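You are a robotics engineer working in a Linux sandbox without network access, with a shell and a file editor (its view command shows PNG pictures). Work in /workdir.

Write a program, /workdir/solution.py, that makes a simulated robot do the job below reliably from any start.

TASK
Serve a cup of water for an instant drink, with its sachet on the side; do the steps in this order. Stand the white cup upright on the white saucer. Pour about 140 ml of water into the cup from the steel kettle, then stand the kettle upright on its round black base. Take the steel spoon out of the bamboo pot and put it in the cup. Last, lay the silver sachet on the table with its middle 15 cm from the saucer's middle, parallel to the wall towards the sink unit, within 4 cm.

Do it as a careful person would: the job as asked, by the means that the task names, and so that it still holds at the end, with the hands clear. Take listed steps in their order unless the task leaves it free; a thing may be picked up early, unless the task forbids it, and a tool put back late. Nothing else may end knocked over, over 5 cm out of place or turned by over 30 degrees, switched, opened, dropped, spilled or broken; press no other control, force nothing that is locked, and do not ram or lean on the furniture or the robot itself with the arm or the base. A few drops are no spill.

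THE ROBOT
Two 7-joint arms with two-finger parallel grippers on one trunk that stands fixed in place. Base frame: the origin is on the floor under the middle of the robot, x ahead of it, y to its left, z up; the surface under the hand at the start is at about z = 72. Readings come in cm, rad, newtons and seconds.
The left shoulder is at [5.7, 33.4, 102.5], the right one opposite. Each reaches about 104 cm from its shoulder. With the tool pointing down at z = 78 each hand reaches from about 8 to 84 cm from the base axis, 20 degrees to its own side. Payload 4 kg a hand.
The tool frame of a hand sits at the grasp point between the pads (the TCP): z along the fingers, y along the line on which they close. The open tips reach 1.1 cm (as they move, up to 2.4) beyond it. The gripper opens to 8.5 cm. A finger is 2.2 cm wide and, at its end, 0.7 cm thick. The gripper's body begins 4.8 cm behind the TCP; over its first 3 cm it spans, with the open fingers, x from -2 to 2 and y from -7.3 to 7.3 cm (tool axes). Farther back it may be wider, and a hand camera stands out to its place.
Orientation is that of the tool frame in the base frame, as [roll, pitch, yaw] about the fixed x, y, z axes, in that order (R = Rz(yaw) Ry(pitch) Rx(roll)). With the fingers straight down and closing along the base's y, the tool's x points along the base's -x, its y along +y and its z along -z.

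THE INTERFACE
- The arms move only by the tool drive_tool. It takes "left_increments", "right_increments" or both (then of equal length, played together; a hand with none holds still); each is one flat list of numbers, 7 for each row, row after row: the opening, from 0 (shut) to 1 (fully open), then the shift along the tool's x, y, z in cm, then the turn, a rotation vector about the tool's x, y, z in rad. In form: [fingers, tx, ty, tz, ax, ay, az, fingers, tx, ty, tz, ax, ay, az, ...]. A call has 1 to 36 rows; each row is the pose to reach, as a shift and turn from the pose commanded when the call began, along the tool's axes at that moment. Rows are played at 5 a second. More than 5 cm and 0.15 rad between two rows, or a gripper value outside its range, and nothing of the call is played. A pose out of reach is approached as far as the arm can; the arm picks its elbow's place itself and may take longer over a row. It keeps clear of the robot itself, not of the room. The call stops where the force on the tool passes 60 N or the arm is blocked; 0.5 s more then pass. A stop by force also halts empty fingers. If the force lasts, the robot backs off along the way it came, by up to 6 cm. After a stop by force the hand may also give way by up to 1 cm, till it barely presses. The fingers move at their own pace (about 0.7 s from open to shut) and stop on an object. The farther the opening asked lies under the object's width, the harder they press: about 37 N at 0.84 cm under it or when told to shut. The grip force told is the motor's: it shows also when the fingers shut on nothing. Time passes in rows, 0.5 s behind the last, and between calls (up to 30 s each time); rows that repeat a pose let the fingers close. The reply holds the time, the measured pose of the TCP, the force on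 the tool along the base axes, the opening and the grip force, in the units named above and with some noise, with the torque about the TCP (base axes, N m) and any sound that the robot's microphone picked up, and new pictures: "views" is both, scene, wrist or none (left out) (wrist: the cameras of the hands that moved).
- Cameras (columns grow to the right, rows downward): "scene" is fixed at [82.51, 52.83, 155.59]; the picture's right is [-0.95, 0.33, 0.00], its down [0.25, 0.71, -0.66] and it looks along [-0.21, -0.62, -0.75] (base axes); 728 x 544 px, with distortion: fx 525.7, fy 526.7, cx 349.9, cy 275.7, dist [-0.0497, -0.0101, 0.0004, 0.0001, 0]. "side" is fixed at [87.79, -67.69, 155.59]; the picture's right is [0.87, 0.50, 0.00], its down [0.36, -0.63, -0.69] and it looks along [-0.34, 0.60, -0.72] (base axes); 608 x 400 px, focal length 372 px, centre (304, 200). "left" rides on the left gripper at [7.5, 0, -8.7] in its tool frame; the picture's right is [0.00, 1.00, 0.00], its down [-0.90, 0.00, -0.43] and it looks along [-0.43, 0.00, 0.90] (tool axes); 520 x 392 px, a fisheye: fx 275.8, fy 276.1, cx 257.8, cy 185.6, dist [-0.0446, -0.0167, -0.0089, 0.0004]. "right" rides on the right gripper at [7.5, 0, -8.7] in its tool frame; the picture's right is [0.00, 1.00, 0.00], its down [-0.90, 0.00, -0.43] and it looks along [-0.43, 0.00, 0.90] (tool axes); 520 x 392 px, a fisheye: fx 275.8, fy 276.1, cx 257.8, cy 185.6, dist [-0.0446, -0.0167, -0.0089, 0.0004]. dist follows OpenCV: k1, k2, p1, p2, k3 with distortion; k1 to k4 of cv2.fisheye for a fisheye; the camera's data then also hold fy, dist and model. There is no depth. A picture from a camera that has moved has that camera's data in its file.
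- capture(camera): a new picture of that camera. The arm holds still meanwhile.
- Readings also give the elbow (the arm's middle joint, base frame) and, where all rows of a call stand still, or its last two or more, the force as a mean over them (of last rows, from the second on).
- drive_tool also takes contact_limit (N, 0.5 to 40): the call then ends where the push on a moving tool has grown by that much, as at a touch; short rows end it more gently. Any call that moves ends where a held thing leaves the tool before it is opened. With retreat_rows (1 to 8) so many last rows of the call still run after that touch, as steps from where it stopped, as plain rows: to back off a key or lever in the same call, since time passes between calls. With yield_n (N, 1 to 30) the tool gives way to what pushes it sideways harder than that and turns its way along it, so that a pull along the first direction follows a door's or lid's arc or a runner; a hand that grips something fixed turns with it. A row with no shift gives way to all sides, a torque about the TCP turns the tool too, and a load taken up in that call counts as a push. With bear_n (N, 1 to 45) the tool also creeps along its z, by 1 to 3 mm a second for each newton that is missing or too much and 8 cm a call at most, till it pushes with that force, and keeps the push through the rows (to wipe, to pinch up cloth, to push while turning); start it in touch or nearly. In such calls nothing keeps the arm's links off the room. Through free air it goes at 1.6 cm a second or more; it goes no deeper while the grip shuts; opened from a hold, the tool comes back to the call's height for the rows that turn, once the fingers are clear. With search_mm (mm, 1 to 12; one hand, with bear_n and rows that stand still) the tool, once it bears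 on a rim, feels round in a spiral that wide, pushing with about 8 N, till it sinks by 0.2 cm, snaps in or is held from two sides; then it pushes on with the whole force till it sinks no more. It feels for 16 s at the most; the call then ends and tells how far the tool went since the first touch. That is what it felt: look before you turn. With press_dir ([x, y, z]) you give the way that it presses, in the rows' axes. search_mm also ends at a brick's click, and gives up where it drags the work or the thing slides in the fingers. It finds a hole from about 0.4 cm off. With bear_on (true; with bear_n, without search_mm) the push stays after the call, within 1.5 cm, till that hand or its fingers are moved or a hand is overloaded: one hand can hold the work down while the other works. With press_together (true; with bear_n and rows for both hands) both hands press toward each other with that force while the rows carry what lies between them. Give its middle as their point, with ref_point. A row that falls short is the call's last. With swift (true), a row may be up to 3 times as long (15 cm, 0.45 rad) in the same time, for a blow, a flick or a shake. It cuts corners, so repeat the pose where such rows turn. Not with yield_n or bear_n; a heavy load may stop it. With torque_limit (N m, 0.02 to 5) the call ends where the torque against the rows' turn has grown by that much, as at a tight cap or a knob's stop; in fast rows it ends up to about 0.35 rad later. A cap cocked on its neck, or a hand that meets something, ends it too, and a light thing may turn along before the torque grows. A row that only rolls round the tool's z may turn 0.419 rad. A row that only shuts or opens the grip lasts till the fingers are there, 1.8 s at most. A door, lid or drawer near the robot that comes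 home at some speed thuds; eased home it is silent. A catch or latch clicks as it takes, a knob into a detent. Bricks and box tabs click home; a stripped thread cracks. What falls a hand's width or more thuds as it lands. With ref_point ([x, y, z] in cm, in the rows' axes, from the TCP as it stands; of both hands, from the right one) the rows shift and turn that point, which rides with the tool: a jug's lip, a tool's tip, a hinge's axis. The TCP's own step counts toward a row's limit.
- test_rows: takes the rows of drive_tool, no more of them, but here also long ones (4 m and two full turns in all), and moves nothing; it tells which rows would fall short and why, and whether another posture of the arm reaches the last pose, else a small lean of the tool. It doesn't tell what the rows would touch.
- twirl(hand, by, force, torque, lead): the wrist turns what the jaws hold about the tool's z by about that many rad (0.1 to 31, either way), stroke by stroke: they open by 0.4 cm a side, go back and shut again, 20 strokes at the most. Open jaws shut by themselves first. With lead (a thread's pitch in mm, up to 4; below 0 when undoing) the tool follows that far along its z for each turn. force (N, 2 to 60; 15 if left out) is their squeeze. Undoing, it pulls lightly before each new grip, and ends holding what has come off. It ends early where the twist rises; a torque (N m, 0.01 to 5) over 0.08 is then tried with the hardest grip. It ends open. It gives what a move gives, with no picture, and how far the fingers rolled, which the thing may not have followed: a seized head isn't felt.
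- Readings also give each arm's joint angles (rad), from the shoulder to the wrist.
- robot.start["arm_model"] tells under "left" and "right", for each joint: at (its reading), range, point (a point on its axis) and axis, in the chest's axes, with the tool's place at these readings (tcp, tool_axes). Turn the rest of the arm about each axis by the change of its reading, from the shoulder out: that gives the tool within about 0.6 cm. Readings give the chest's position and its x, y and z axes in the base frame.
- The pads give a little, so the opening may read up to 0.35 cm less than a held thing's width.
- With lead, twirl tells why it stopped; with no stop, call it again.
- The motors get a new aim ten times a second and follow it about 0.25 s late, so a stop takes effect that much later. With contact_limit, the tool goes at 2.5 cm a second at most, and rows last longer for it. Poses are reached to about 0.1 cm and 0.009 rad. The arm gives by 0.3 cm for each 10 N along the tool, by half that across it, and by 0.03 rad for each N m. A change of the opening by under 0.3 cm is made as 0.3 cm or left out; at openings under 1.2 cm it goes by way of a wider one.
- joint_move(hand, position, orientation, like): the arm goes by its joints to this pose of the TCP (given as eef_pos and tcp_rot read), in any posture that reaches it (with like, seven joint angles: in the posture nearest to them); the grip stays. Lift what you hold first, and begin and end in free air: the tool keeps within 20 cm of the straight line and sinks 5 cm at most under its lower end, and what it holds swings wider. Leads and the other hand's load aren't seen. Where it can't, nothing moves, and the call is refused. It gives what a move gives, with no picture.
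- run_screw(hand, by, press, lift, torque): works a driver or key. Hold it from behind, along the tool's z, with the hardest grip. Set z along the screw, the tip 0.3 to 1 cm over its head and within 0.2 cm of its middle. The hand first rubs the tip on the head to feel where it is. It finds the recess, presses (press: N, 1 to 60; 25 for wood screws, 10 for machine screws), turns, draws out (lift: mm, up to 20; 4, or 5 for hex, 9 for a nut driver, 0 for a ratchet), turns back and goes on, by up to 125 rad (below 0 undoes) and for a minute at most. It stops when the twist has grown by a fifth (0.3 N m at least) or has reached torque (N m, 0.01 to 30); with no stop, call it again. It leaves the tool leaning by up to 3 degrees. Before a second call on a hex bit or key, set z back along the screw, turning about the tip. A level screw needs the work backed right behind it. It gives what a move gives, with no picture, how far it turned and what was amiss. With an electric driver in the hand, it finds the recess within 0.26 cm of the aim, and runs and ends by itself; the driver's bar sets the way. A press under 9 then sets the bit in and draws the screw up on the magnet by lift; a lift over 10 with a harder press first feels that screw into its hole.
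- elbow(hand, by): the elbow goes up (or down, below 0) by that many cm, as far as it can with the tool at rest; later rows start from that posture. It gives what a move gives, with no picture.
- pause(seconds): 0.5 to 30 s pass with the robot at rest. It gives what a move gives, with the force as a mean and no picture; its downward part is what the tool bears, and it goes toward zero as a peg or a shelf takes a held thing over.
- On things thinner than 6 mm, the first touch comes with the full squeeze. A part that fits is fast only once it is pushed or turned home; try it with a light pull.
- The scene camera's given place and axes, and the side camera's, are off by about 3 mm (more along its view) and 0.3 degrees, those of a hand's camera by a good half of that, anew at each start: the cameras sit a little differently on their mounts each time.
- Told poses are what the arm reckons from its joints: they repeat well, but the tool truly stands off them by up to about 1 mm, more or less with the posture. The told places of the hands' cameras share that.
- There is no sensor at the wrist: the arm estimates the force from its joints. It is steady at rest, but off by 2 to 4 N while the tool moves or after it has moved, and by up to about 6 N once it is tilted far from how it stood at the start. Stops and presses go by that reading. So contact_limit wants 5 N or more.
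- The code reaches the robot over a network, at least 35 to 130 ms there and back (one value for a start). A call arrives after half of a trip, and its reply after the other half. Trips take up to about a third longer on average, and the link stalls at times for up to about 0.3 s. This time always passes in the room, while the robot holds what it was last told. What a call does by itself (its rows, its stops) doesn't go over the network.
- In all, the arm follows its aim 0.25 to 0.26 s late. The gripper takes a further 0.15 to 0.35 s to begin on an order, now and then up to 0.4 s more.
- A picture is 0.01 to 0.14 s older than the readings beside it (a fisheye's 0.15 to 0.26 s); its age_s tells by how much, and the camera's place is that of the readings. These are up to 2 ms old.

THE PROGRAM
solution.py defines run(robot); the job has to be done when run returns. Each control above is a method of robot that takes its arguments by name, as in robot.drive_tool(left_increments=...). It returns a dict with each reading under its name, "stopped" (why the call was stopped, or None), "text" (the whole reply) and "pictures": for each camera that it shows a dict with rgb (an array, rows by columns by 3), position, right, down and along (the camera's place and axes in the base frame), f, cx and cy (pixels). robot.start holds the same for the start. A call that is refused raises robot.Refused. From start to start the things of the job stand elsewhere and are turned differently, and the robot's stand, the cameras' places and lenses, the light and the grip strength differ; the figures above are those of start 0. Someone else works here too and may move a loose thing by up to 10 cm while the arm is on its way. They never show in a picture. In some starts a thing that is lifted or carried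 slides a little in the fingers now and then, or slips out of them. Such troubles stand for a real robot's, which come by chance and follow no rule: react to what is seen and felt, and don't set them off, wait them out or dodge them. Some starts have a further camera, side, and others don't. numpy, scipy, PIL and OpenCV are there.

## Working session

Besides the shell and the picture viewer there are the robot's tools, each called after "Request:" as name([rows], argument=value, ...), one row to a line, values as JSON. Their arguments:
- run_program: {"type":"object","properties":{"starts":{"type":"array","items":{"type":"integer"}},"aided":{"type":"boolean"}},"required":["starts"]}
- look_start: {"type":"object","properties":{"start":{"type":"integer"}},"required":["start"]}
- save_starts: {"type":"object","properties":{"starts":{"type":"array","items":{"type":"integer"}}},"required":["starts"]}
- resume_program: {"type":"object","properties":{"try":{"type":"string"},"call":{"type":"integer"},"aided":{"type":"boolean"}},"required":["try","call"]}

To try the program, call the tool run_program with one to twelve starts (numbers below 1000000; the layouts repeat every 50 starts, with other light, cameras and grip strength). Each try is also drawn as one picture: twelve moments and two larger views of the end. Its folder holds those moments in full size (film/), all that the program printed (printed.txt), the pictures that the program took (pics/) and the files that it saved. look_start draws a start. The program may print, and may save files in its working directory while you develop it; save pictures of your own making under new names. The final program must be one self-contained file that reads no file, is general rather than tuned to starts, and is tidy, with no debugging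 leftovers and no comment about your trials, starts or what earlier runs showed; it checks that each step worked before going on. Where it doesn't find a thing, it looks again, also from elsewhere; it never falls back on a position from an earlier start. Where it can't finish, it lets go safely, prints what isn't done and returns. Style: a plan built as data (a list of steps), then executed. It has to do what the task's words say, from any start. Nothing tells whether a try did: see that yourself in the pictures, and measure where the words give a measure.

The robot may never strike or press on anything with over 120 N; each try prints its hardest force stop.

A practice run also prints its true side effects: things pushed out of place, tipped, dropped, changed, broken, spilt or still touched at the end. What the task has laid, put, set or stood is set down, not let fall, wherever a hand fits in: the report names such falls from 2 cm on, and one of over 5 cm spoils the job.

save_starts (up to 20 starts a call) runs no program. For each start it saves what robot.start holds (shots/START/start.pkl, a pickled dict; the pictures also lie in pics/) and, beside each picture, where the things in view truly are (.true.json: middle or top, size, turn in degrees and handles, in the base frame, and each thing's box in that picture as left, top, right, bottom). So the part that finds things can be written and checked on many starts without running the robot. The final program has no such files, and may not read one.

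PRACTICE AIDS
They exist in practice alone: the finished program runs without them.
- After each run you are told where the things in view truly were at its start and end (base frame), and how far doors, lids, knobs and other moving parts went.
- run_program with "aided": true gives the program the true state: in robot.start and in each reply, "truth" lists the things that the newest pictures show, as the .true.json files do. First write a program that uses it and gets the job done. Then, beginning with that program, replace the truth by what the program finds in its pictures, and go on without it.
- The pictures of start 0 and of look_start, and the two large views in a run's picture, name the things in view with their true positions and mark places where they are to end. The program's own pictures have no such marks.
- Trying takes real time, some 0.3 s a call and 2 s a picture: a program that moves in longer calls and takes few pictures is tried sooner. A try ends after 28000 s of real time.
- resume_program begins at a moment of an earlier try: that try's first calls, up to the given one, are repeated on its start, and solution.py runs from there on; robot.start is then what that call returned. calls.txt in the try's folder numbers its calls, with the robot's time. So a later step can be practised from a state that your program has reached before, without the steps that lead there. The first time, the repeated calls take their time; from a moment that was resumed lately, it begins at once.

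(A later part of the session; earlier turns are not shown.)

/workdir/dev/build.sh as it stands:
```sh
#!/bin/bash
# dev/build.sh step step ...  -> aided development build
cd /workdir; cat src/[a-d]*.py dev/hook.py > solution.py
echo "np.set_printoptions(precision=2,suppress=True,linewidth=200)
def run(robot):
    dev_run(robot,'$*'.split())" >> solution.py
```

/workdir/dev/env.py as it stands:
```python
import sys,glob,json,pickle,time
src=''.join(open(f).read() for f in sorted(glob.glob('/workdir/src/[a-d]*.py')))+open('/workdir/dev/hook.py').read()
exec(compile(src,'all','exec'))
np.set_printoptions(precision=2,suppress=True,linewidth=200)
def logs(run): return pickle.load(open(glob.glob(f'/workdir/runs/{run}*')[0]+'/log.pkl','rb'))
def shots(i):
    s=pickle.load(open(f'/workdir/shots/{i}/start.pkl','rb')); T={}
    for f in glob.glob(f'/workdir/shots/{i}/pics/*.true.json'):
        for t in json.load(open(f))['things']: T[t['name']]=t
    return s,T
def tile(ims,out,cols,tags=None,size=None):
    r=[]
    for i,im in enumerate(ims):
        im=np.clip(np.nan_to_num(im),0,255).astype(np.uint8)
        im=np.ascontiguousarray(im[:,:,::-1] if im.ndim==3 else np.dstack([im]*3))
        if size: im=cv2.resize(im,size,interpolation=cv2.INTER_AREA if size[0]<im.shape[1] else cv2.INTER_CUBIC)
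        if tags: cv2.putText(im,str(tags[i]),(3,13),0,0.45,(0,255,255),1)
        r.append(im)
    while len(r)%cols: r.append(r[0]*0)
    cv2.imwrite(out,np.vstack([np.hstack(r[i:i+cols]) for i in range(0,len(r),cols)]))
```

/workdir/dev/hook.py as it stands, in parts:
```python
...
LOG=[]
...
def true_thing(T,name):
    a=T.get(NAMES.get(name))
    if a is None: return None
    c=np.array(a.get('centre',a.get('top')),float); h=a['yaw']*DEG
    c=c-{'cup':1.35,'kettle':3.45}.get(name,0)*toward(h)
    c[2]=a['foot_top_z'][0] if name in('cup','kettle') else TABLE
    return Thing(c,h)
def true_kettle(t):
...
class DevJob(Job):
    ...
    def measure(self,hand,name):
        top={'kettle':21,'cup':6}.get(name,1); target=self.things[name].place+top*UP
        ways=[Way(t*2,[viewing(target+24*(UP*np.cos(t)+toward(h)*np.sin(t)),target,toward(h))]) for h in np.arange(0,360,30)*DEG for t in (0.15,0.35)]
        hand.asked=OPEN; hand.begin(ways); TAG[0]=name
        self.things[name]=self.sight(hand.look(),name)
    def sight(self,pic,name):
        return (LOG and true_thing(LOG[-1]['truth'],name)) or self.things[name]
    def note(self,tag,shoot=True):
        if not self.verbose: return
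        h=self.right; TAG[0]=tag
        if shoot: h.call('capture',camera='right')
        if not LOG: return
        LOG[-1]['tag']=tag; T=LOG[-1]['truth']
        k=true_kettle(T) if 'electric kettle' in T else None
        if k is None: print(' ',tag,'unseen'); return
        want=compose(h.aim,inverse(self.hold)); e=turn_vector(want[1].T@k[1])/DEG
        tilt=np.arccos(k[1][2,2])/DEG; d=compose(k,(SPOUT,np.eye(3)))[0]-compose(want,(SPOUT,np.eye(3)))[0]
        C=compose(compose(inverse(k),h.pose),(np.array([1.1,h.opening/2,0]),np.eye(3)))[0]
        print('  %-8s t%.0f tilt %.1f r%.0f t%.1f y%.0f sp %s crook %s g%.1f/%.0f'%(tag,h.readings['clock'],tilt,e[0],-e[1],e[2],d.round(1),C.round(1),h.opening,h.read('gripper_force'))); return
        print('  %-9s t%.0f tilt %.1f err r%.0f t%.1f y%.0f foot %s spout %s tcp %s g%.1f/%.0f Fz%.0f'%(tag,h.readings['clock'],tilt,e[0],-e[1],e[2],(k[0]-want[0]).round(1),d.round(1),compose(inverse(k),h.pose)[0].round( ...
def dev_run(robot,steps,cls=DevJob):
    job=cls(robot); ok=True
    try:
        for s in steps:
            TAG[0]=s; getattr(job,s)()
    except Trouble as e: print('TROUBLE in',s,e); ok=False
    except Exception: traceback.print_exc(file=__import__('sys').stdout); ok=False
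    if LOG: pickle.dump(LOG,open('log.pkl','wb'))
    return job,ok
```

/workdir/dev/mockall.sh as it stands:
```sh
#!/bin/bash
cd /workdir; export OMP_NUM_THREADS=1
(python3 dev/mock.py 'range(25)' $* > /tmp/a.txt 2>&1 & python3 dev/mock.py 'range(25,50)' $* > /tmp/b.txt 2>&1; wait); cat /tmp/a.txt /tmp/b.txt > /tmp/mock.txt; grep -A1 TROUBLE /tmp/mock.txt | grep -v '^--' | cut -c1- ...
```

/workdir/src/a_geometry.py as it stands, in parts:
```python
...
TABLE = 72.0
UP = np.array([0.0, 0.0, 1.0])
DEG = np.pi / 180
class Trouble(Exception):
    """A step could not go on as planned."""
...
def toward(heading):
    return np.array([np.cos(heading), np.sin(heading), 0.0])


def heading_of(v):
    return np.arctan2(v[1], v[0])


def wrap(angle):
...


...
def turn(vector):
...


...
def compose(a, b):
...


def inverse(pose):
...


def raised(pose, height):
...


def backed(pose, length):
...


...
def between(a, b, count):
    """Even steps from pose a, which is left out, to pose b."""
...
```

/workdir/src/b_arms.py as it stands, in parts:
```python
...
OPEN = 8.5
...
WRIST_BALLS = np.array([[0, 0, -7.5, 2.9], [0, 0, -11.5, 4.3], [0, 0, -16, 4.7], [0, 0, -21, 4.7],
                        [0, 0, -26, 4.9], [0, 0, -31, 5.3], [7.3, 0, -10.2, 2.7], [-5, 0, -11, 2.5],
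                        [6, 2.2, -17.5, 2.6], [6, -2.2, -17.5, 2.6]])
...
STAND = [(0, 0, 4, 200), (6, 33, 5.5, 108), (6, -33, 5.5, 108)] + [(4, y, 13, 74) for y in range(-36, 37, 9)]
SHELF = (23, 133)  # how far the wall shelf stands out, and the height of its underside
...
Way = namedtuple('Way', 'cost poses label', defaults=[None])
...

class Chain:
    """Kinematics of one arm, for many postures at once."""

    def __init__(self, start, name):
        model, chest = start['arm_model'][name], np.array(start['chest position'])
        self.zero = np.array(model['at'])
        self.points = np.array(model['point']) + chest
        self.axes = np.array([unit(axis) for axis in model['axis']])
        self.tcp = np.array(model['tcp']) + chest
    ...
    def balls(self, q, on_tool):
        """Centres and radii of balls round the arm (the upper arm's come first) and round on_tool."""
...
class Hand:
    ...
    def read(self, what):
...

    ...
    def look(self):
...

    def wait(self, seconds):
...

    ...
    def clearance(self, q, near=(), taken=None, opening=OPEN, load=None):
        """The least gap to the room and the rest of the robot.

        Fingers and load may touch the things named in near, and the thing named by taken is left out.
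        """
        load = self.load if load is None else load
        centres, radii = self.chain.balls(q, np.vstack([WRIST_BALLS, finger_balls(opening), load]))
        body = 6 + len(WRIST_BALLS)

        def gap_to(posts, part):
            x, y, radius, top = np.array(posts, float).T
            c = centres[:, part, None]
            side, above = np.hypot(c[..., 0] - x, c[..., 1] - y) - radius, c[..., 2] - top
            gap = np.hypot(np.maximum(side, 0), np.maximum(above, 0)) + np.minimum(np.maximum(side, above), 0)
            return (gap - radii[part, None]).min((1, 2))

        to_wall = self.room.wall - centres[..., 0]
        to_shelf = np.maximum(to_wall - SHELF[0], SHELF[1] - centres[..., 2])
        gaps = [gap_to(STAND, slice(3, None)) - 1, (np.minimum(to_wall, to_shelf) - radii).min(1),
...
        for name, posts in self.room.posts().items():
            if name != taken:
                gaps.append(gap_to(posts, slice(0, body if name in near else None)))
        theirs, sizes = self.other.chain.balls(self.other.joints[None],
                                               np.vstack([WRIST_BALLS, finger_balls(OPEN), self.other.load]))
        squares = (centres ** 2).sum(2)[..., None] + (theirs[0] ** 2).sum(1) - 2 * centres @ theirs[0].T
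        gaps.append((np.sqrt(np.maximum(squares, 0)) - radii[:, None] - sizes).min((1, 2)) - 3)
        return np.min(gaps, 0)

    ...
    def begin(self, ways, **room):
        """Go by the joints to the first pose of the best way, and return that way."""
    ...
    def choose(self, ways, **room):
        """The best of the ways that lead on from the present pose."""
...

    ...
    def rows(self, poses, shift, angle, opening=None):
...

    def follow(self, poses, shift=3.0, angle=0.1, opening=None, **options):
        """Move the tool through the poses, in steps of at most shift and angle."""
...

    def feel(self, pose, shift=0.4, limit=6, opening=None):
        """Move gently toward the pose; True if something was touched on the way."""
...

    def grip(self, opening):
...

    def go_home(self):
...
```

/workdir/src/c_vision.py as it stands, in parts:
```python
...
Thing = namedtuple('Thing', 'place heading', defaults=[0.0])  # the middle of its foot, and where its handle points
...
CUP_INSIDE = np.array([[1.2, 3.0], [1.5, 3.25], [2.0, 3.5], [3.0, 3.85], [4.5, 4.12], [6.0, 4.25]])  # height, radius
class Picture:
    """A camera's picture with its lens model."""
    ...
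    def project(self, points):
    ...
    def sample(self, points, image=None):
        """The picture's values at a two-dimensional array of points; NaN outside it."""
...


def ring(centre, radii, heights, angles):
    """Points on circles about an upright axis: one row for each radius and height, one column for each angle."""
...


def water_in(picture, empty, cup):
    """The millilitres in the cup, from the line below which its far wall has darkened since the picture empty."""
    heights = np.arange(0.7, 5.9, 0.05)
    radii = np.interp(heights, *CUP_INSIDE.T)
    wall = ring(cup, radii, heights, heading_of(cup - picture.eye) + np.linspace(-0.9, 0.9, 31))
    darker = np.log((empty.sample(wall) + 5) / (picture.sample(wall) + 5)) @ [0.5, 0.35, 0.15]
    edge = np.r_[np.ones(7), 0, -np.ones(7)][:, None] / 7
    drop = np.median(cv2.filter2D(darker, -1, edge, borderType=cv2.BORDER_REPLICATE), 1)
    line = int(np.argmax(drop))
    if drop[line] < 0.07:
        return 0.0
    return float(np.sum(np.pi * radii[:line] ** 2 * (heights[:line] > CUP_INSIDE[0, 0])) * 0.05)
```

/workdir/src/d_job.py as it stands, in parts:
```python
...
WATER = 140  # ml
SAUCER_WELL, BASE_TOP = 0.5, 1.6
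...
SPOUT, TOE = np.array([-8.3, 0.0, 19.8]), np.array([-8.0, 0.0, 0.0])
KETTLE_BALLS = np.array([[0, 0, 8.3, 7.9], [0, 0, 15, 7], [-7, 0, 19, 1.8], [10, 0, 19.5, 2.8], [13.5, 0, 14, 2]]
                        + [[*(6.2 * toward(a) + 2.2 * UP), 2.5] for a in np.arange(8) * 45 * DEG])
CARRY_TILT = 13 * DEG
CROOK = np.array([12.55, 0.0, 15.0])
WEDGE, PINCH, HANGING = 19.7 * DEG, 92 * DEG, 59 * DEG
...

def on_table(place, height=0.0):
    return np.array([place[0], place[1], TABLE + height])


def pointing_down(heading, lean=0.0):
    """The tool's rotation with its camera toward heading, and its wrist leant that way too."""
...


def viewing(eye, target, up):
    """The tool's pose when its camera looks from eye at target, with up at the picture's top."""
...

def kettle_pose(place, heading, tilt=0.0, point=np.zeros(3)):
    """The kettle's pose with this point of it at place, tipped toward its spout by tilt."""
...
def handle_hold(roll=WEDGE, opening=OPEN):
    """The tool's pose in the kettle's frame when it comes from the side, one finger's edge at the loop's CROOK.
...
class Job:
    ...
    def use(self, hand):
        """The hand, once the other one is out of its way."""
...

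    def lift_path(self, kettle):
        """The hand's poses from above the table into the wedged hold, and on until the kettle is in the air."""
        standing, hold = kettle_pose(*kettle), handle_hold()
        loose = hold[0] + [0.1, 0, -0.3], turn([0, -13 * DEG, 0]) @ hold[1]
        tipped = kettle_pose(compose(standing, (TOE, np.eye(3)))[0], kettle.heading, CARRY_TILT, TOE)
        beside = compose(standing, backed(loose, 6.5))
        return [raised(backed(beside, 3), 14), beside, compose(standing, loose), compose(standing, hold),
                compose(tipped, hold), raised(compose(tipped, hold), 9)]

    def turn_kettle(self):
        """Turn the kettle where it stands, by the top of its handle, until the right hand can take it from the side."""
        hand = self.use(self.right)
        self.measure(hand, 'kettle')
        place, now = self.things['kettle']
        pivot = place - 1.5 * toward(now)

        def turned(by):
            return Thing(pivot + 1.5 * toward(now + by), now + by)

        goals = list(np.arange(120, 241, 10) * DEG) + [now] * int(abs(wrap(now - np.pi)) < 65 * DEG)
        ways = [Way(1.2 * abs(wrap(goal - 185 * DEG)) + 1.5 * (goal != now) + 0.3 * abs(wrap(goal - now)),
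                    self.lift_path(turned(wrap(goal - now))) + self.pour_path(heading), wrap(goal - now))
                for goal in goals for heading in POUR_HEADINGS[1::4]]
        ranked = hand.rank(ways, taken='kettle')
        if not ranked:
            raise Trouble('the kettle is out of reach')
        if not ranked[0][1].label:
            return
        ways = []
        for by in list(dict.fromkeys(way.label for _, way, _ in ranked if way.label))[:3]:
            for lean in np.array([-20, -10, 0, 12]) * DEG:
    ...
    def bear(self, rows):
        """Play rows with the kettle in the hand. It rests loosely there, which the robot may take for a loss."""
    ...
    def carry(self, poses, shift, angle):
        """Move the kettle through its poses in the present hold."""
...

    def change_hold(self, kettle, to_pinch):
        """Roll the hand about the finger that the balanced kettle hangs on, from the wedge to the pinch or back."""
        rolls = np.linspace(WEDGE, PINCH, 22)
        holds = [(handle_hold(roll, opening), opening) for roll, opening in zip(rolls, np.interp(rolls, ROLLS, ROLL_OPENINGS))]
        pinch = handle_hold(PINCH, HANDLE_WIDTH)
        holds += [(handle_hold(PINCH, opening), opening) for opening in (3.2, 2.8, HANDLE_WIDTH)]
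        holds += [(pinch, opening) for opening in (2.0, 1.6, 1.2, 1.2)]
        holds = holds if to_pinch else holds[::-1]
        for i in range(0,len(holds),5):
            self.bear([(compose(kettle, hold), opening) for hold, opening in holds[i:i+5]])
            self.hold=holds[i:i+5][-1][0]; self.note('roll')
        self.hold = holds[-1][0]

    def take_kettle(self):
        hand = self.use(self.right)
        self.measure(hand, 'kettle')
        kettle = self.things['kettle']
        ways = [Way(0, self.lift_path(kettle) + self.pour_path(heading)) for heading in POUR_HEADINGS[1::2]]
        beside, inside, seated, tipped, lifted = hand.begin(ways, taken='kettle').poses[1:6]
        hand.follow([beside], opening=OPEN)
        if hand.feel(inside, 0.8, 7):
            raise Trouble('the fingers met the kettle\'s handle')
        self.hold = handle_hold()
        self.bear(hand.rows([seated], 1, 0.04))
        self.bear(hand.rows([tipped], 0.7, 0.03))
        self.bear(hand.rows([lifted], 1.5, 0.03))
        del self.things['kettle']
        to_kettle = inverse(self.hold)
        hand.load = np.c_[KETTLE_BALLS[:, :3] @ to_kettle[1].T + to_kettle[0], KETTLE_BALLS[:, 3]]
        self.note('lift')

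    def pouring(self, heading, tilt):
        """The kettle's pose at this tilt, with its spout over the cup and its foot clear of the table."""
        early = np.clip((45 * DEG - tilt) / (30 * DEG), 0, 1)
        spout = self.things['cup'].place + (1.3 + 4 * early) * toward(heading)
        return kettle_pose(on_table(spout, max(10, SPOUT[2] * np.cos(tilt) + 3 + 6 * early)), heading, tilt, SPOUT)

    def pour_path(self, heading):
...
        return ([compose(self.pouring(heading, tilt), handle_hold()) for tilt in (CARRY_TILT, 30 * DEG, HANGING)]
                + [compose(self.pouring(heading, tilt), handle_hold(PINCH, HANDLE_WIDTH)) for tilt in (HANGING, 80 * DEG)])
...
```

```bash
cd /workdir
python3 - <<'E'
p='src/b_arms.py'; s=open(p).read()
a=s.index("        def gap_to(posts, part):"); b=s.index("        theirs, sizes =")
s=s[:a]+'''        gaps = [gap_to(STAND, centres[:, 3:], radii[3:]) - 1, self.room.gap(centres, radii, (taken, *near)),
                self.room.gap(centres[:, :body], radii[:body], [taken]),
                (centres[..., 2] - radii)[:, :body if near or taken else None].min(1) - TABLE]
'''+s[b:]
s=s.replace('''class Chain:''','''def gap_to(posts, centres, radii):
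    """The least gap between upright cylinders (x, y, radius, top) and each set of balls."""
    x, y, radius, top = np.array(posts, float).T
    side, above = np.hypot(centres[..., :1] - x, centres[..., 1:2] - y) - radius, centres[..., 2:] - top
    gap = np.hypot(np.maximum(side, 0), np.maximum(above, 0)) + np.minimum(np.maximum(side, above), 0)
    return (gap - radii[:, None]).min((1, 2))


class Chain:''')
s=s.replace("[body]","[body]").replace("        body = 6 + len(WRIST_BALLS)\n\n","        body = 6 + len(WRIST_BALLS)\n")
open(p,'w').write(s)

p='src/d_job.py'; s=open(p).read()
a=s.index("CARRY_TILT = 13"); b=s.index("def on_table(")
s=s[:a]+'''CARRY_TILT, HANGING, STEEPEST = 15 * DEG, 53 * DEG, 81 * DEG
POUR_HEADINGS = np.arange(130, 271, 10) * DEG
CROOK = np.array([12.15, 0.0, 16.05])
WEDGE, PINCH, HANDLE_WIDTH = 25 * DEG, 97 * DEG, 2.4
ROLLS, ROLL_OPENINGS = np.array([32, 35, 50, 65, 80, 100]) * DEG, [OPEN, 8.0, 6.2, 5.0, 4.2, 3.5]

# Upright cylinders round each thing: (offset toward its handle, radius, height).
SHAPES = {'cup': [(0, 4.9, 6.2), (6.2, 1.4, 5.8)], 'saucer': [(0, 7.3, 1.9)], 'base': [(0, 9.2, 2.4)],
          'kettle': [(0, 8.3, 3), (0, 7.8, 12), (0, 6.8, 22.3), (-7, 1.6, 20.3), (8.5, 1.8, 22.3), (11, 1.8, 22.3),
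                     (13.5, 1.7, 19.5)],
          'pot': [(0, 4.3, 10.2)], 'bowl': [(0, 2.6, 3)], 'sachet': [(0, 4.4, 1.3)], 'mug': [(0, 6.5, 9.8)]}


class Room:
    """Where the things are believed to be."""

    def __init__(self):
        self.things = {}
        self.wall, self.edge = 90.0, 45.0

    def gap(self, centres, radii, but=()):
        """The least gap from each set of balls to the wall, its shelf and the things not named in but."""
        to_wall = self.wall - centres[..., 0]
        to_shelf = np.maximum(to_wall - SHELF[0], SHELF[1] - centres[..., 2])
        gap = (np.minimum(to_wall, to_shelf) - radii).min(1)
        posts = [(*(place + out * toward(heading))[:2], radius, place[2] + top)
                 for name, (place, heading) in self.things.items() if name not in but
                 for out, radius, top in SHAPES.get(name, [])]
        return np.minimum(gap, gap_to(posts, centres, radii)) if posts else gap


'''+s[b:]
a=s.index("    def lift_path(self, kettle):"); b=s.index("    def turn_kettle(self):")
s=s[:a]+'''    def lift_path(self, kettle):
        """The hand's poses from above the table into the wedged hold, and on until the kettle is in the air."""
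        standing, hold = kettle_pose(*kettle), handle_hold()
        loose = np.array([13.4, hold[0][1], 11.6]), handle_hold(45 * DEG)[1]
        tipped = kettle_pose(compose(standing, (TOE, np.eye(3)))[0], kettle.heading, CARRY_TILT, TOE)
        beside = compose(standing, backed(loose, 6.5))
        return [raised(backed(beside, 3), 14), beside, compose(standing, loose), compose(standing, hold),
                compose(tipped, hold), raised(compose(tipped, hold), 11)]

'''+s[b:]
a=s.index("    def change_hold(self, kettle, to_pinch):")
s=s[:a]+'''    def change_hold(self, kettle, to_pinch):
        """Roll the hand about the finger that the balanced kettle hangs on, from the wedge to the pinch or back."""
        rolls = np.linspace(WEDGE, PINCH, 22)
        openings = np.interp(rolls, ROLLS, ROLL_OPENINGS)
        holds = [(handle_hold(roll, opening), opening) for roll, opening in zip(rolls, openings)]
        holds += [(handle_hold(PINCH, max(opening, HANDLE_WIDTH)), opening) for opening in (3.2, 2.8, 2.4, 2.0, 1.6, 1.2, 0.0)]
        holds = holds if to_pinch else holds[::-1]
        self.bear([(compose(kettle, hold), opening) for hold, opening in holds])
        self.hold = holds[-1][0]

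    def lift_kettle(self, onward):
        """Wedge the handle and lift the kettle, in a posture from which the arm can follow one of the paths onward."""
        hand = self.use(self.right)
        self.measure(hand, 'kettle')
        self.stood = self.things['kettle']
        ways = [Way(0, self.lift_path(self.stood) + path) for path in onward]
        beside, inside, seated, tipped, lifted = hand.begin(ways, near=['base'], taken='kettle').poses[1:6]
        hand.follow([beside], opening=OPEN)
        if hand.feel(inside, 0.8, 7):
            raise Trouble('the fingers met the kettle\\'s handle')
        self.hold = handle_hold()
        self.bear(hand.rows([seated], 1, 0.04))
        self.bear(hand.rows([tipped], 0.7, 0.03))
        self.bear(hand.rows([lifted], 1.5, 0.03))
        del self.things['kettle']
        self.note('lift')

    def kettle_cost(self, poses, but):
        """What it costs to carry the kettle through these poses: more the nearer it passes other things."""
        fine = [pose for a, b in zip(poses, poses[1:]) for pose in between(a, b, 8)]
        centres = np.array([place + KETTLE_BALLS[:, :3] @ rot.T for place, rot in fine])
        gap = min(self.room.gap(centres, KETTLE_BALLS[:, 3], but).min(), gap_to(STAND, centres, KETTLE_BALLS[:, 3]).min())
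        return 2 * max(0, 4 - gap) ** 2 if gap > 0 else np.inf

    def set_kettle_down(self, spots):
        hand, to_kettle = self.right, inverse(handle_hold())
        ways = [Way(0, self.lift_path(spot)[::-1], spot) for spot in spots]
        ways = [way._replace(cost=self.kettle_cost([compose(pose, to_kettle) for pose in [hand.aim] + way.poses[:2]],
                                                   ['base', 'saucer', 'sachet'])) for way in ways]
        way = hand.choose(ways, near=['base', 'sachet'])
        over, tipped, seated, inside, beside, clear = way.poses
        self.bear(hand.rows([over], 2.5, 0.06))
        self.note('over')
        self.bear(hand.rows([tipped], 1, 0.03))
        self.bear(hand.rows([seated], 0.7, 0.03))
        self.note('down')
        self.things['kettle'] = way.label
        self.bear(hand.rows([inside], 1, 0.04))
        self.bear(hand.rows([beside], 1, 0.04))
        hand.follow([clear])

    def pouring(self, heading, tilt):
        """The kettle's pose at this tilt, with its spout over the cup and its foot clear of the table."""
        early = np.clip((45 * DEG - tilt) / (30 * DEG), 0, 1)
        spout = self.things['cup'].place + (2.5 + 4 * early) * toward(heading)
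        return kettle_pose(on_table(spout, max(10, SPOUT[2] * np.cos(tilt) + 2.5 + 6 * early)), heading, tilt, SPOUT)

    def pour_path(self, heading):
        """The hand's poses from the kettle's arrival at the cup to its steepest tilt."""
        return ([compose(self.pouring(heading, tilt), handle_hold()) for tilt in (CARRY_TILT, 30 * DEG, HANGING)]
                + [compose(self.pouring(heading, tilt), handle_hold(PINCH, HANDLE_WIDTH)) for tilt in (HANGING, STEEPEST)])

    def pour(self):
        hand, cup = self.right, self.things['cup'].place
        self.lift_kettle([self.pour_path(heading) for heading in POUR_HEADINGS[1::2]])
        tilts, lifted = [CARRY_TILT, 30 * DEG, 45 * DEG, HANGING], compose(hand.aim, inverse(self.hold))
        ways = [Way(0.5 * abs(h - 200 * DEG) + self.kettle_cost([lifted] + [self.pouring(h, t) for t in tilts + [STEEPEST]],
                                                                ['cup', 'saucer', 'sachet']), self.pour_path(h), h)
                for h in POUR_HEADINGS]
        heading = hand.choose(ways, near=['cup', 'saucer']).label
        self.carry([self.pouring(heading, tilt) for tilt in tilts[:2]], 2, 0.06)
        to_kettle = inverse(self.hold)
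        hand.load = np.c_[KETTLE_BALLS[:, :3] @ to_kettle[1].T + to_kettle[0], KETTLE_BALLS[:, 3]]
        views = [Way(abs(abs(wrap(side - heading)) - 110 * DEG), [viewing(cup + 16 * toward(side) + 22 * UP, cup + 6 * UP, UP)])
                 for side in np.arange(-180, 180, 15) * DEG if abs(wrap(side - heading)) > 70 * DEG]
        self.left.begin(views)
        hand.load = np.zeros((0, 4))
        self.left.wait(0.5)
        self.left.look()
        self.carry([self.pouring(heading, tilt) for tilt in tilts[2:]], 1.5, 0.04)
        self.note('hang')
        self.change_hold(self.pouring(heading, HANGING), True)
        self.note('pinch')
        tilt, water = 61 * DEG, 0
        self.carry([self.pouring(heading, tilt)], 1, 0.02)
        empty = self.left.look()
        cup = self.sight(empty, 'cup').place
        while water < WATER - 10 and tilt < STEEPEST:
            tilt += DEG * (0.35 if water else 0.7)
            self.carry([self.pouring(heading, tilt)], 1, 0.015)
            water = water_in(self.left.look(), empty, cup)
            self.note('%.1f:%.0f' % (tilt / DEG, water), False)
        self.carry([self.pouring(heading, 61 * DEG)], 1.5, 0.05)
        hand.wait(0.7)
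        self.note('rest %.0f' % water_in(self.left.look(), empty, cup), False)
        self.carry([self.pouring(heading, HANGING)], 1.5, 0.05)
        self.change_hold(self.pouring(heading, HANGING), False)
        self.carry([self.pouring(heading, tilt) for tilt in tilts[2::-1]], 1.5, 0.05)
        self.left.look()
        self.note('back')
        self.left.go_home()
        self.set_kettle_down([self.stood])

    def kettle_to_base(self, offset=0):
        spots = [Thing(on_table(self.things['base'].place, BASE_TOP) + offset, h) for h in np.arange(90, 231, 10) * DEG]
        self.lift_kettle([self.lift_path(spot)[::-1] for spot in spots[::2]])
        self.set_kettle_down(spots)
'''
s=s.replace('''"""Wedge the handle and lift''','''"""Wedge the handle and lift''')
open(p,'w').write(s)

p='src/c_vision.py'; s=open(p).read()
a=s.index("def water_in(")
s=s[:a]+'''def water_in(picture, empty, cup):
    """The millilitres in the cup, from the line round its far wall below which it has turned darker and bluer."""
    heights = np.arange(0.7, 5.9, 0.05)
    radii = np.interp(heights, *CUP_INSIDE.T)
    wall = ring(cup, radii, heights, heading_of(cup - picture.eye) + np.linspace(-1.1, 1.1, 60))
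    edge = np.r_[-np.ones(6), 0, np.ones(6)][:, None] / 6

    def edges(view):
        shade = (np.log(view.sample(wall) + 5) @ [2.3, -0.65, -0.65]).reshape(len(heights), -1, 5).mean(2)
        return cv2.filter2D(shade, -1, edge, borderType=cv2.BORDER_REPLICATE)

    score = np.clip(edges(picture) - np.maximum(edges(empty), 0), -0.03, 0.2).mean(1)
    line = int(np.argmax(score))
    if score[line] < 0.06:
        return 0.0
    return float(np.sum(np.pi * radii[:line] ** 2 * (heights[:line] > CUP_INSIDE[0, 0])) * 0.05)


'''
open(p,'w').write(s)

p='dev/hook.py'; s=open(p).read()
s=s.replace("""        if k is None: print(' ',tag,'unseen'); return
""","""        if ':' in tag and tag[-2:]==':0' or k is None: return
        if ':' in tag: print(tag+'/%.1f'%(np.arccos(k[1][2,2])/DEG),end=' '); return
""")
s=s.replace("def dev_run(",'''    def seat(self):
        self.measure(self.right,'kettle'); T=LOG[-1]['truth']; k=true_kettle(T)
        print('  seat',(k[0]-on_table(self.things['base'].place,BASE_TOP)).round(2),'tilt %.1f'%(np.arccos(k[1][2,2])/DEG), T.get('kettle base',{}).get('centre'))
    def offsets(self):
        for o in ([0,0,0],[0,0.6,0],[-1.0,0,0],[0,-1.5,0]):
            self.kettle_to_base(np.array(o)); print('off',o,end=''); self.seat()
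def dev_run(''')
open(p,'w').write(s)
E
cat > /tmp/t.py <<'E'
exec(open('dev/env.py').read())
for r in ('019_start19','019_start48'):
    L=[l for l in logs(r) if l['cam']=='left'][3:]
    cup=true_thing(L[0]['truth'],'cup').place
    print([round(water_in(Picture(l['pic']),Picture(L[7]['pic']),cup)) for l in L])
E
python3 /tmp/t.py; dev/mockall.sh survey cup_to_saucer turn_kettle pour kettle_to_base
```

```text
[0, 0, 0, 0, 0, 0, 0, 0, 0, 0, 0, 0, 0, 0, 0, 0, 155, 179, 207]
[0, 0, 0, 0, 0, 0, 0, 0, 0, 0, 0, 0, 0, 58, 83, 120, 133, 144, 155]
2: TROUBLE in turn_kettle the kettle is out of reach
sim 51 (jm 20) cpu 1 kettle 54
11: 200 TROUBLE in kettle_to_base the right arm finds no clear way on
sim 136 (jm 18) cpu 3 
16: -155 200 TROUBLE in kettle_to_base the right arm finds no clear way on
sim 161 (jm 17) cpu 3 
18: -22 200 TROUBLE in kettle_to_base the right arm finds no clear way on
sim 160 (jm 24) cpu 3 
22: -11 240 TROUBLE in kettle_to_base the right arm finds no clear way on
sim 152 (jm 4) cpu 3 
33: -30 210 TROUBLE in kettle_to_base the right arm finds no clear way on
sim 153 (jm 10) cpu 3 
34: 143 210 TROUBLE in kettle_to_base the right arm finds no clear way on
sim 152 (jm 9) cpu 3 
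38: 52 210 TROUBLE in kettle_to_base the right arm finds no clear way on
sim 158 (jm 11) cpu 3 
bad [2, 11, 16, 18, 22]
bad [33, 34, 38]
mean sim 164.34 max 184
```

```bash
cd /workdir && cat > /tmp/t.py <<'E'
exec(open('dev/env.py').read())
ims=[];tags=[]
for r in ('019_start19','019_start48'):
    L=[l for l in logs(r) if l['cam']=='left'][3:]
    cup=true_thing(L[0]['truth'],'cup').place
    h=np.arange(0.0,6.6,0.05)[::-1]; rad=np.interp(h,*CUP_INSIDE.T)
    for l in L[-9:]:
        P=Picture(l['pic']); wall=ring(cup,rad,h,heading_of(cup-P.eye)+np.linspace(1.3,-1.3,160))
        im=P.sample(wall); ims.append((im-40)*2.4); tags.append(l['tag'])
tile(ims,'pics/a.png',9,tags)
E
python3 /tmp/t.py
```

```text
(no output)
```

View /workdir/pics/a.png

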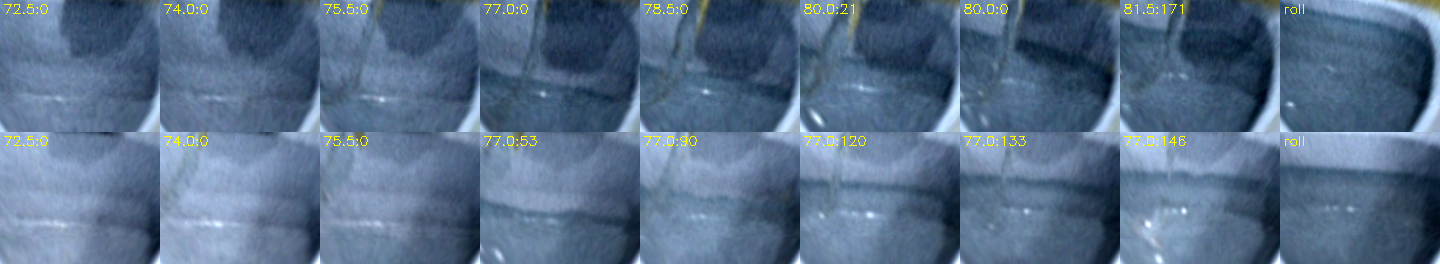

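```bash
cd /workdir && cat > /tmp/t.py <<'E'
exec(open('dev/env.py').read())
ims=[];tags=[]
for i in (2,7,22):
    s,T=shots(i)
    for c in ('left','right','scene'):
        ims.append(255*(s['pictures'][c]['rgb']/255.)**0.7); tags.append(f'{i} {c}')
tile(ims,'pics/a.png',3,tags,(520,392))
P=np.array([[shots(i)[0][h+'_eef_pos'] for h in('left','right')] for i in range(50)]); print(P.min(0),P.max(0))
P=np.array([shots(i)[0]['pictures']['scene']['position'] for i in range(50)]); print(P.min(0),P.max(0))
E
python3 /tmp/t.py
```

```text
[[ 30.13  13.51 101.25]
 [ 37.33 -30.89 101.13]] [[ 54.27  58.16 111.84]
 [ 53.69  -1.78 112.04]]
[ -32.6  -134.38  137.37] [104.07  99.   195.15]
```

View /workdir/pics/a.png

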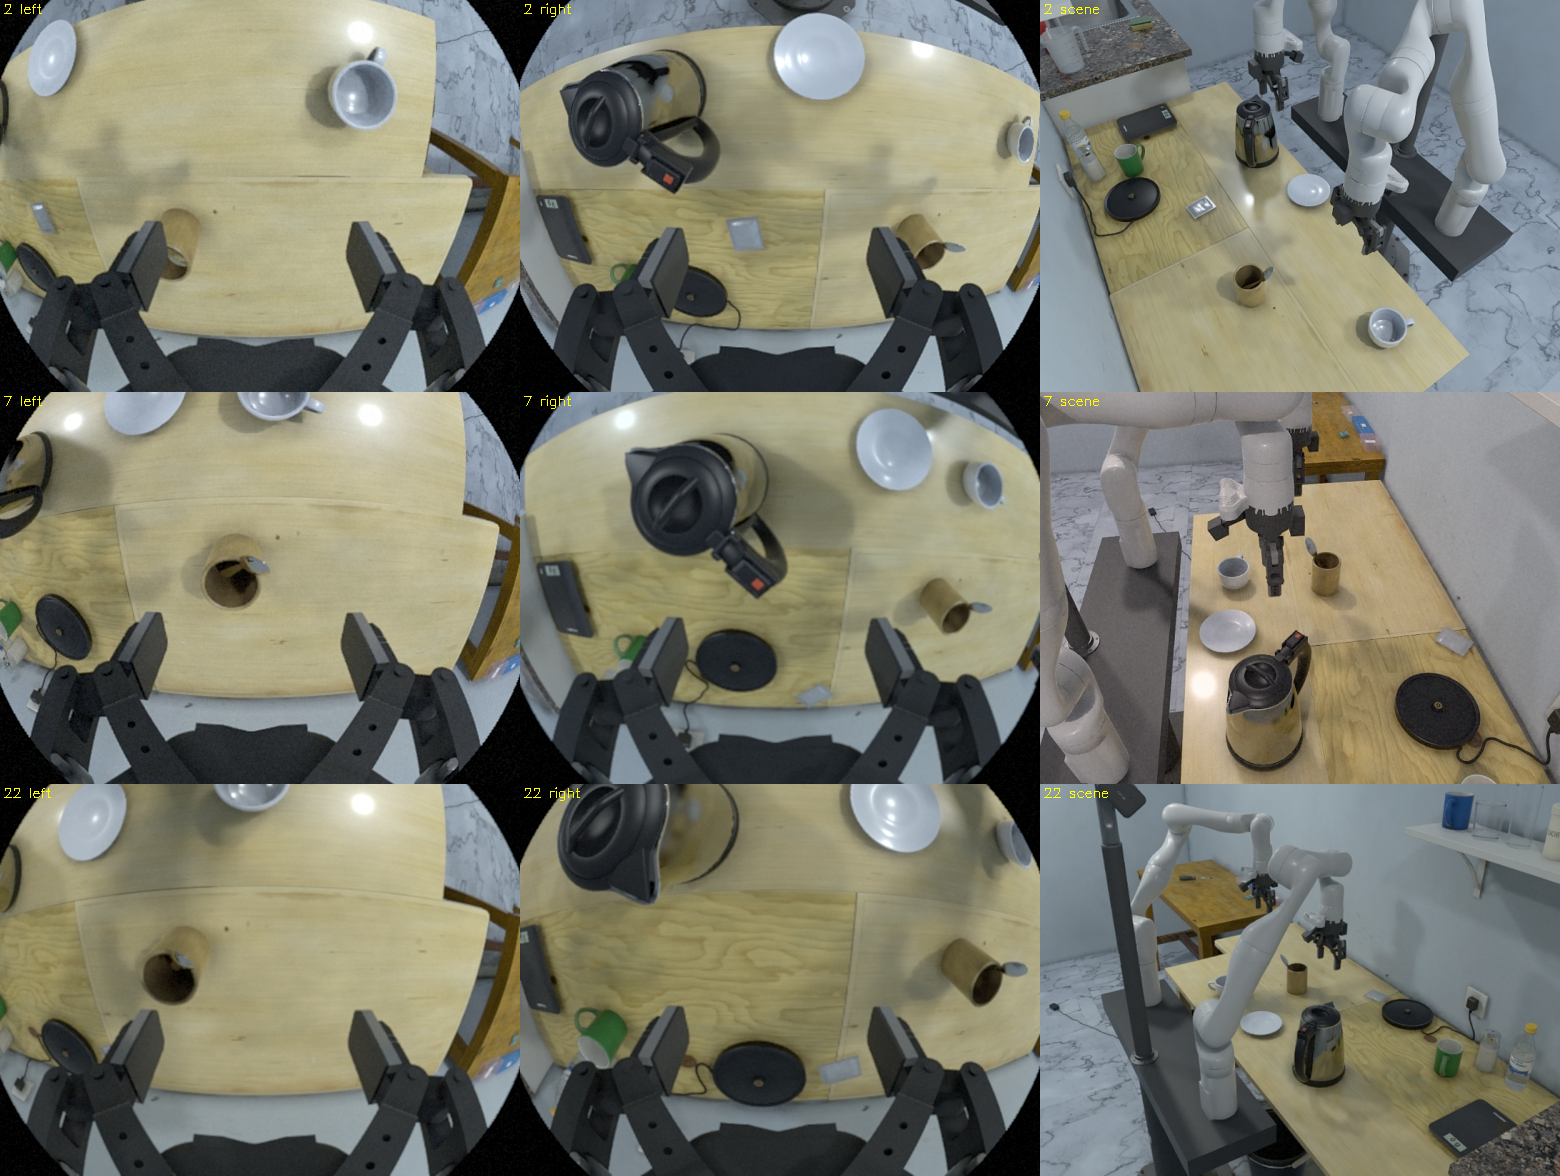

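```bash
cd /workdir && cat > /tmp/t.py <<'E'
exec(open('dev/env.py').read())
from collections import defaultdict
S=defaultdict(list); A=np.arange(12)*30*DEG
for i in range(60):
    s,T=shots(i); t=T['pale worktable top']; t=np.array(t.get('top',t.get('centre')))
    for c in ('left','right'):
        P=Picture(s['pictures'][c]); im=cv2.GaussianBlur(P.rgb,(0,0),1)+4
        y=np.log((im[...,0]+im[...,1])/2/im[...,2]); l=np.log(im.mean(2)); g=np.log(im[...,1]/im[...,0])
        top=(slice(0,210),slice(60,460)); w=y[top]>0.5*np.percentile(y[top],75)
        y0,l0,g0=(np.median(a[top][w]) for a in (y,l,g))
        S['wood0'].append([y0,np.exp(l0),g0])
        F=np.dstack([y/y0,l-l0,g-g0]).astype(np.float32)
        def add(n,pts):
            uv=P.project(pts).reshape(-1,2)
            if uv[:,1].max()<215 and uv.min()>5 and np.hypot(*(uv-[258,186]).T).max()<240 or (uv[:,0].min()>175 and uv[:,0].max()<340 and uv[:,1].max()<325 and uv.min()>5):
                S[n]+=list(P.sample(pts,F).reshape(-1,3))
        for n,r,h in (('cup',[1,3.6,4.4],[6,6,6]),('saucer',[2,6],[1,1.5]),('kettle',[2,5],[21,20.6]),('base',[3,7.5],[1.6,1.6]),('sachet',[1,2.3],[0.8,0.8])):
            a=true_thing(T,n)
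            if a: add(n,ring(a.place,r,h,A))
        add('potin',ring(t+[2.3,29,0],[1.2,2.5],[10,10],A)); add('potrim',ring(t+[2.3,29,0],[3.9],[10],A)); add('mug',ring(t+[15.3,-38,0],[1],[3],A))
        for dx,dy in ((-10,30),(10,40),(0,0),(15,-10),(-25,0),(-20,-20),(-20,20),(-5,-20)): add('table',ring(t+[dx,dy,0],[3],[0],A))
for n,v in S.items():
    v=np.array(v); print(n.ljust(7),len(v),*[np.percentile(v[:,k],[0,2,15,50,85,98,100] if n=='wood0' else [2,15,50,85,98]) for k in range(3)])
E
python3 /tmp/t.py
```

```text
wood0   120 [0.11 0.28 0.33 0.38 0.43 0.49 0.5 ] [ 54.33  92.33 108.36 126.25 144.57 163.62 188.54] [-0.15 -0.14 -0.11 -0.08 -0.04 -0.01 -0.  ]
cup     2376 [-0.74 -0.52 -0.27 -0.06  0.37] [-0.83 -0.44 -0.12  0.12  0.25] [0.06 0.11 0.14 0.16 0.19]
saucer  1896 [-0.61 -0.48 -0.27 -0.13 -0.  ] [-0.28 -0.04  0.19  0.34  0.56] [0.12 0.13 0.14 0.16 0.18]
potin   1128 [0.42 1.52 1.79 2.   2.28] [-2.75 -1.69 -1.37 -1.12 -0.55] [-0.24 -0.18 -0.16 -0.12  0.05]
potrim  528 [0.53 0.92 1.15 1.39 1.58] [-0.91 -0.6  -0.37 -0.12 -0.03] [-0.1  -0.07 -0.04 -0.    0.05]
table   7212 [-0.51  0.04  1.03  1.46  1.73] [-1.9  -0.67 -0.11  0.07  0.3 ] [-0.05 -0.02 -0.    0.11  0.17]
kettle  504 [-1.01 -0.55 -0.27 -0.03  0.26] [-2.5  -2.14 -1.58 -1.13 -0.7 ] [0.06 0.11 0.13 0.18 0.22]
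base    192 [-0.79 -0.45 -0.24 -0.07  0.21] [-1.94 -1.83 -1.75 -1.58 -1.34] [0.09 0.13 0.16 0.21 0.23]
sachet  1080 [-0.52 -0.36 -0.22  0.    1.08] [-0.99 -0.25 -0.12  0.01  0.12] [-0.05  0.12  0.15  0.16  0.17]
```

```bash
cd /workdir && cat > /tmp/t.py <<'E'
exec(open('dev/env.py').read())
for i in (11,16,18,22,33,34,38,2):
    s,T=shots(i); t=T['pale worktable top']; t=np.array(t.get('top',t.get('centre')))
    print(i,'wall',t[0]+36.75,'base',true_thing(T,'base').place,'kettle',true_thing(T,'kettle').place,'mug',t+[15.3,-38,0],'saucer',true_thing(T,'saucer').place,T.get('mug',{}).get('centre'))
E
python3 /tmp/t.py
```

```text
11 wall 104.55 base [ 87.7 -37.9  72. ] kettle [ 54.22 -27.14  72.  ] mug [ 83.1 -52.   72. ] saucer [55.9 -1.8 72. ] None
16 wall 109.45 base [100.1 -12.7  72. ] kettle [ 43.27 -33.01  72.  ] mug [ 88. -47.  72.] saucer [65.3 -3.  72. ] None
18 wall 104.45 base [ 95.3 -18.3  72. ] kettle [ 56.4  -34.21  72.  ] mug [ 83. -47.  72.] saucer [54.9  2.5 72. ] None
22 wall 94.45 base [ 85.4 -21.1  72. ] kettle [ 40.26 -30.72  72.  ] mug [ 73. -52.  72.] saucer [35.9 -0.5 72. ] None
33 wall 109.45 base [ 98.9 -16.6  72. ] kettle [ 53.39 -31.98  72.  ] mug [ 88. -47.  72.] saucer [52.4  8.3 72. ] None
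34 wall 109.45 base [ 98.5 -21.7  72. ] kettle [ 47.52 -33.29  72.  ] mug [ 88. -52.  72.] saucer [52.9  4.3 72. ] None
38 wall 109.45 base [100.9 -22.7  72. ] kettle [ 50.32 -30.92  72.  ] mug [ 88. -47.  72.] saucer [52.5  5.5 72. ] None
2 wall 104.45 base [ 88.8 -31.9  72. ] kettle [ 41.17 -30.29  72.  ] mug [ 83. -47.  72.] saucer [35.7 -3.2 72. ] None
```

```bash
cd /workdir && python3 - <<'E'
p='src/d_job.py'; s=open(p).read()
s=s.replace("def lift_path(self, kettle):","def lift_path(self, kettle, tilt=CARRY_TILT):")
s=s.replace("kettle.heading, CARRY_TILT, TOE)","kettle.heading, tilt, TOE)")
s=s.replace("self.lift_path(spot)[::-1]","self.lift_path(spot, LANDING_TILT)[::-1]")
s=s.replace("CARRY_TILT, HANGING, STEEPEST = 15 * DEG, 53 * DEG, 81 * DEG","LANDING_TILT, CARRY_TILT, HANGING, STEEPEST = np.array([7, 15, 53, 80]) * DEG")
s=s.replace("[[*(6.2 * toward(a) + 2.2 * UP), 2.5]","[[*(6.0 * toward(a) + 2.2 * UP), 2.3]")
s=s.replace("return 2 * max(0, 4 - gap) ** 2 if gap > 0 else np.inf","return 2 * max(0, 3 - gap) ** 2 if gap > -1 else np.inf")
s=s.replace("POUR_HEADINGS[1::4]","POUR_HEADINGS[1::2]")
open(p,'w').write(s)
E
dev/mockall.sh survey cup_to_saucer turn_kettle pour kettle_to_base; grep -E '^(2|11|16|18|22|33|34|38):' /tmp/mock.txt; dev/build.sh survey cup_to_saucer turn_kettle pour offsets
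```

```text
bad []
bad []
mean sim 167.82 max 186
2: 146 240 sim 182 (jm 20) cpu 4 kettle 140
11: 200 sim 147 (jm 18) cpu 3 kettle 140
16: -145 200 sim 179 (jm 16) cpu 4 kettle 140
18: -22 200 sim 170 (jm 23) cpu 4 kettle 150
22: -11 230 sim 164 (jm 4) cpu 4 kettle 140
33: -30 210 sim 167 (jm 11) cpu 4 kettle 140
34: 123 210 sim 164 (jm 9) cpu 4 kettle 140
38: 52 210 sim 164 (jm 10) cpu 4 kettle 130
```

Request:
run_program(starts=[48], aided=true)

```text
start 48: the program ran to its end; ended at 188 s after 141 calls; force stops 0; side effects: none; picture: runs/020_start48/film.png
truly, at the start (base frame, cm): cup middle [47.7, 27.0, 75.0], turned 13.0 degrees; saucer middle [51.3, 8.9, 72.9], turned -90.0 degrees; electric kettle middle [50.7, -39.9, 82.9], turned -127.0 degrees; kettle base top [80.2, -23.9, 73.6], turned -154.0 degrees; spoon middle [73.7, 21.1, 79.9], turned 142.0 degrees; drink sachet middle [88.7, -6.8, 72.5], turned 151.0 degrees; pale worktable top top [72.7, -9.0, 72.0], turned -90.0 degrees; kettle lid middle [52.9, -37.1, 92.6], turned to -0.0 degrees (shut 0.0, open 78.0); kettle switch middle [46.5, -45.6, 93.7], turned to 0.0 degrees (shut 0.0, open 14.0); bamboo pot middle [75.0, 20.0, 77.0], turned -90.0 degrees; kettle base middle [80.2, -23.9, 73.2], turned -154.0 degrees
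truly, at the end (base frame, cm): cup middle [52.6, 8.1, 75.6], turned 17.0 degrees; saucer middle [51.3, 8.9, 72.9], turned -90.0 degrees; electric kettle middle [77.0, -22.9, 84.5], turned 159.0 degrees; kettle base top [80.2, -23.9, 73.6], turned -154.0 degrees; spoon middle [73.7, 21.1, 79.9], turned 142.0 degrees; drink sachet middle [88.7, -6.8, 72.5], turned 151.0 degrees; pale worktable top top [72.7, -9.0, 72.0], turned -90.0 degrees; kettle switch middle [70.3, -20.3, 95.3], turned to 0.0 degrees (shut 0.0, open 14.0); kettle lid middle [80.3, -24.1, 94.2], turned to -0.0 degrees (shut 0.0, open 78.0); kettle base middle [80.2, -23.9, 73.2], turned -154.0 degrees; mug middle [88.0, -47.0, 76.7], turned -150.0 degrees; tear strip middle [86.7, -10.5, 72.5], turned 151.0 degrees; kettle base cord middle [95.2, -36.7, 75.1]
truly, parts that move: kettle lid turns from 0 (shut) to 78 (open) degrees: -0 at the start, -0 to -0 on the way, -0 at the end; kettle switch turns from 0 (shut) to 14 (open) degrees: 0 at the start, 0 to 0 on the way, 0 at the end; kitchen scale tare button slides from 0 (shut) to 2 (open) mm: -0 at the start, -0 to -0 on the way, -0 at the end
  lift     t73 tilt 15.7 r0 t0.7 y0 sp [ 0.1  0.1 -0.5] crook [12.1 -0.8 16. ] g8.5/1
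  hang     t88 tilt 50.9 r-0 t-2.1 y0 sp [0.4 0.4 0.4] crook [12.1 -0.7 15.9] g8.4/0
  pinch    t94 tilt 52.6 r1 t-0.4 y2 sp [-0.4  0.8 -0.3] crook [12.2  0.5 16.1] g2.6/21
71.5:45/68.9 71.8:51/68.9 72.2:62/69.3 72.5:71/69.7 72.9:90/70.0 73.2:105/70.7 73.6:113/68.9 73.9:118/70.0 74.3:120/70.2 74.6:131/70.2   rest 133 t122 tilt 58.7 r1 t-2.2 y2 sp [0.2 0.7 0.4] crook [12.2  0.3 16.2] g2.6/20
  back     t134 tilt 14.7 r-1 t-0.4 y-2 sp [ 0.5 -0.8 -0.1] crook [12.1 -1.  16.1] g8.5/1
  over     t142 tilt 6.9 r-0 t-0.1 y-6 sp [ 0.  -2.5 -0.2] crook [12.1 -0.9 16. ] g8.5/1
  down     t146 tilt 1.0 r-0 t-0.9 y-6 sp [-0.1 -2.2  0.3] crook [12.1 -0.9 16. ] g8.5/2
  lift     t174 tilt 15.6 r0 t0.6 y0 sp [ 0.2  0.1 -0.4] crook [12.1 -0.8 15.9] g8.5/0
  over     t177 tilt 7.9 r-0 t0.9 y-0 sp [ 0.1 -0.1 -0.7] crook [12.1 -0.8 16. ] g8.6/1
  down     t182 tilt 0.1 r-0 t0.0 y-1 sp [ 0.  -0.4 -0. ] crook [12.1 -0.7 15.9] g8.5/1
off [0, 0, 0]TROUBLE in offsets the right arm finds no clear way
```

```bash
cd /workdir && sed -i 's/for t in (0.15,0.35)\]/for t in (0.15,0.35,0.6,0.8)]/; s/for o in (\[0,0,0\],\[0,0.6,0\],\[-1.0,0,0\],\[0,-1.5,0\])/for o in ([0,0.6,0],[-0.9,0,0],[0,-1.2,0],[0,0,0])/' dev/hook.py && python3 - <<'E'
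p='/workdir/dev/hook.py'; s=open(p).read()
s=s.replace("def dev_run(",'''    def dump(self):
        hand=self.use(self.left); self.measure(hand,'cup'); cup=self.things['cup']
        ways=[]
        for side in cup.heading + np.arange(70, 291, 27.5) * DEG:
            for camera in side + np.array([90, -90]) * DEG:
                take=(cup.place+4.4*toward(side)+6.2*UP,pointing_down(camera))
                for sg in (1,-1):
                    ways.append(Way(0,[raised(take,12),take,raised(take,18),(take[0]+18*UP,turn(sg*115*DEG*toward(side+np.pi/2))@take[1])]))
        w=hand.begin(ways,near=['cup','saucer'],opening=3.5).poses
        hand.follow([w[1]],1.5,opening=3.5); hand.grip(0); hand.follow(w[2:],1.5,0.06); hand.wait(3)
def dev_run(''')
open(p,'w').write(s)
E
dev/build.sh survey cup_to_saucer turn_kettle pour offsets dump
```

```text
(no output)
```

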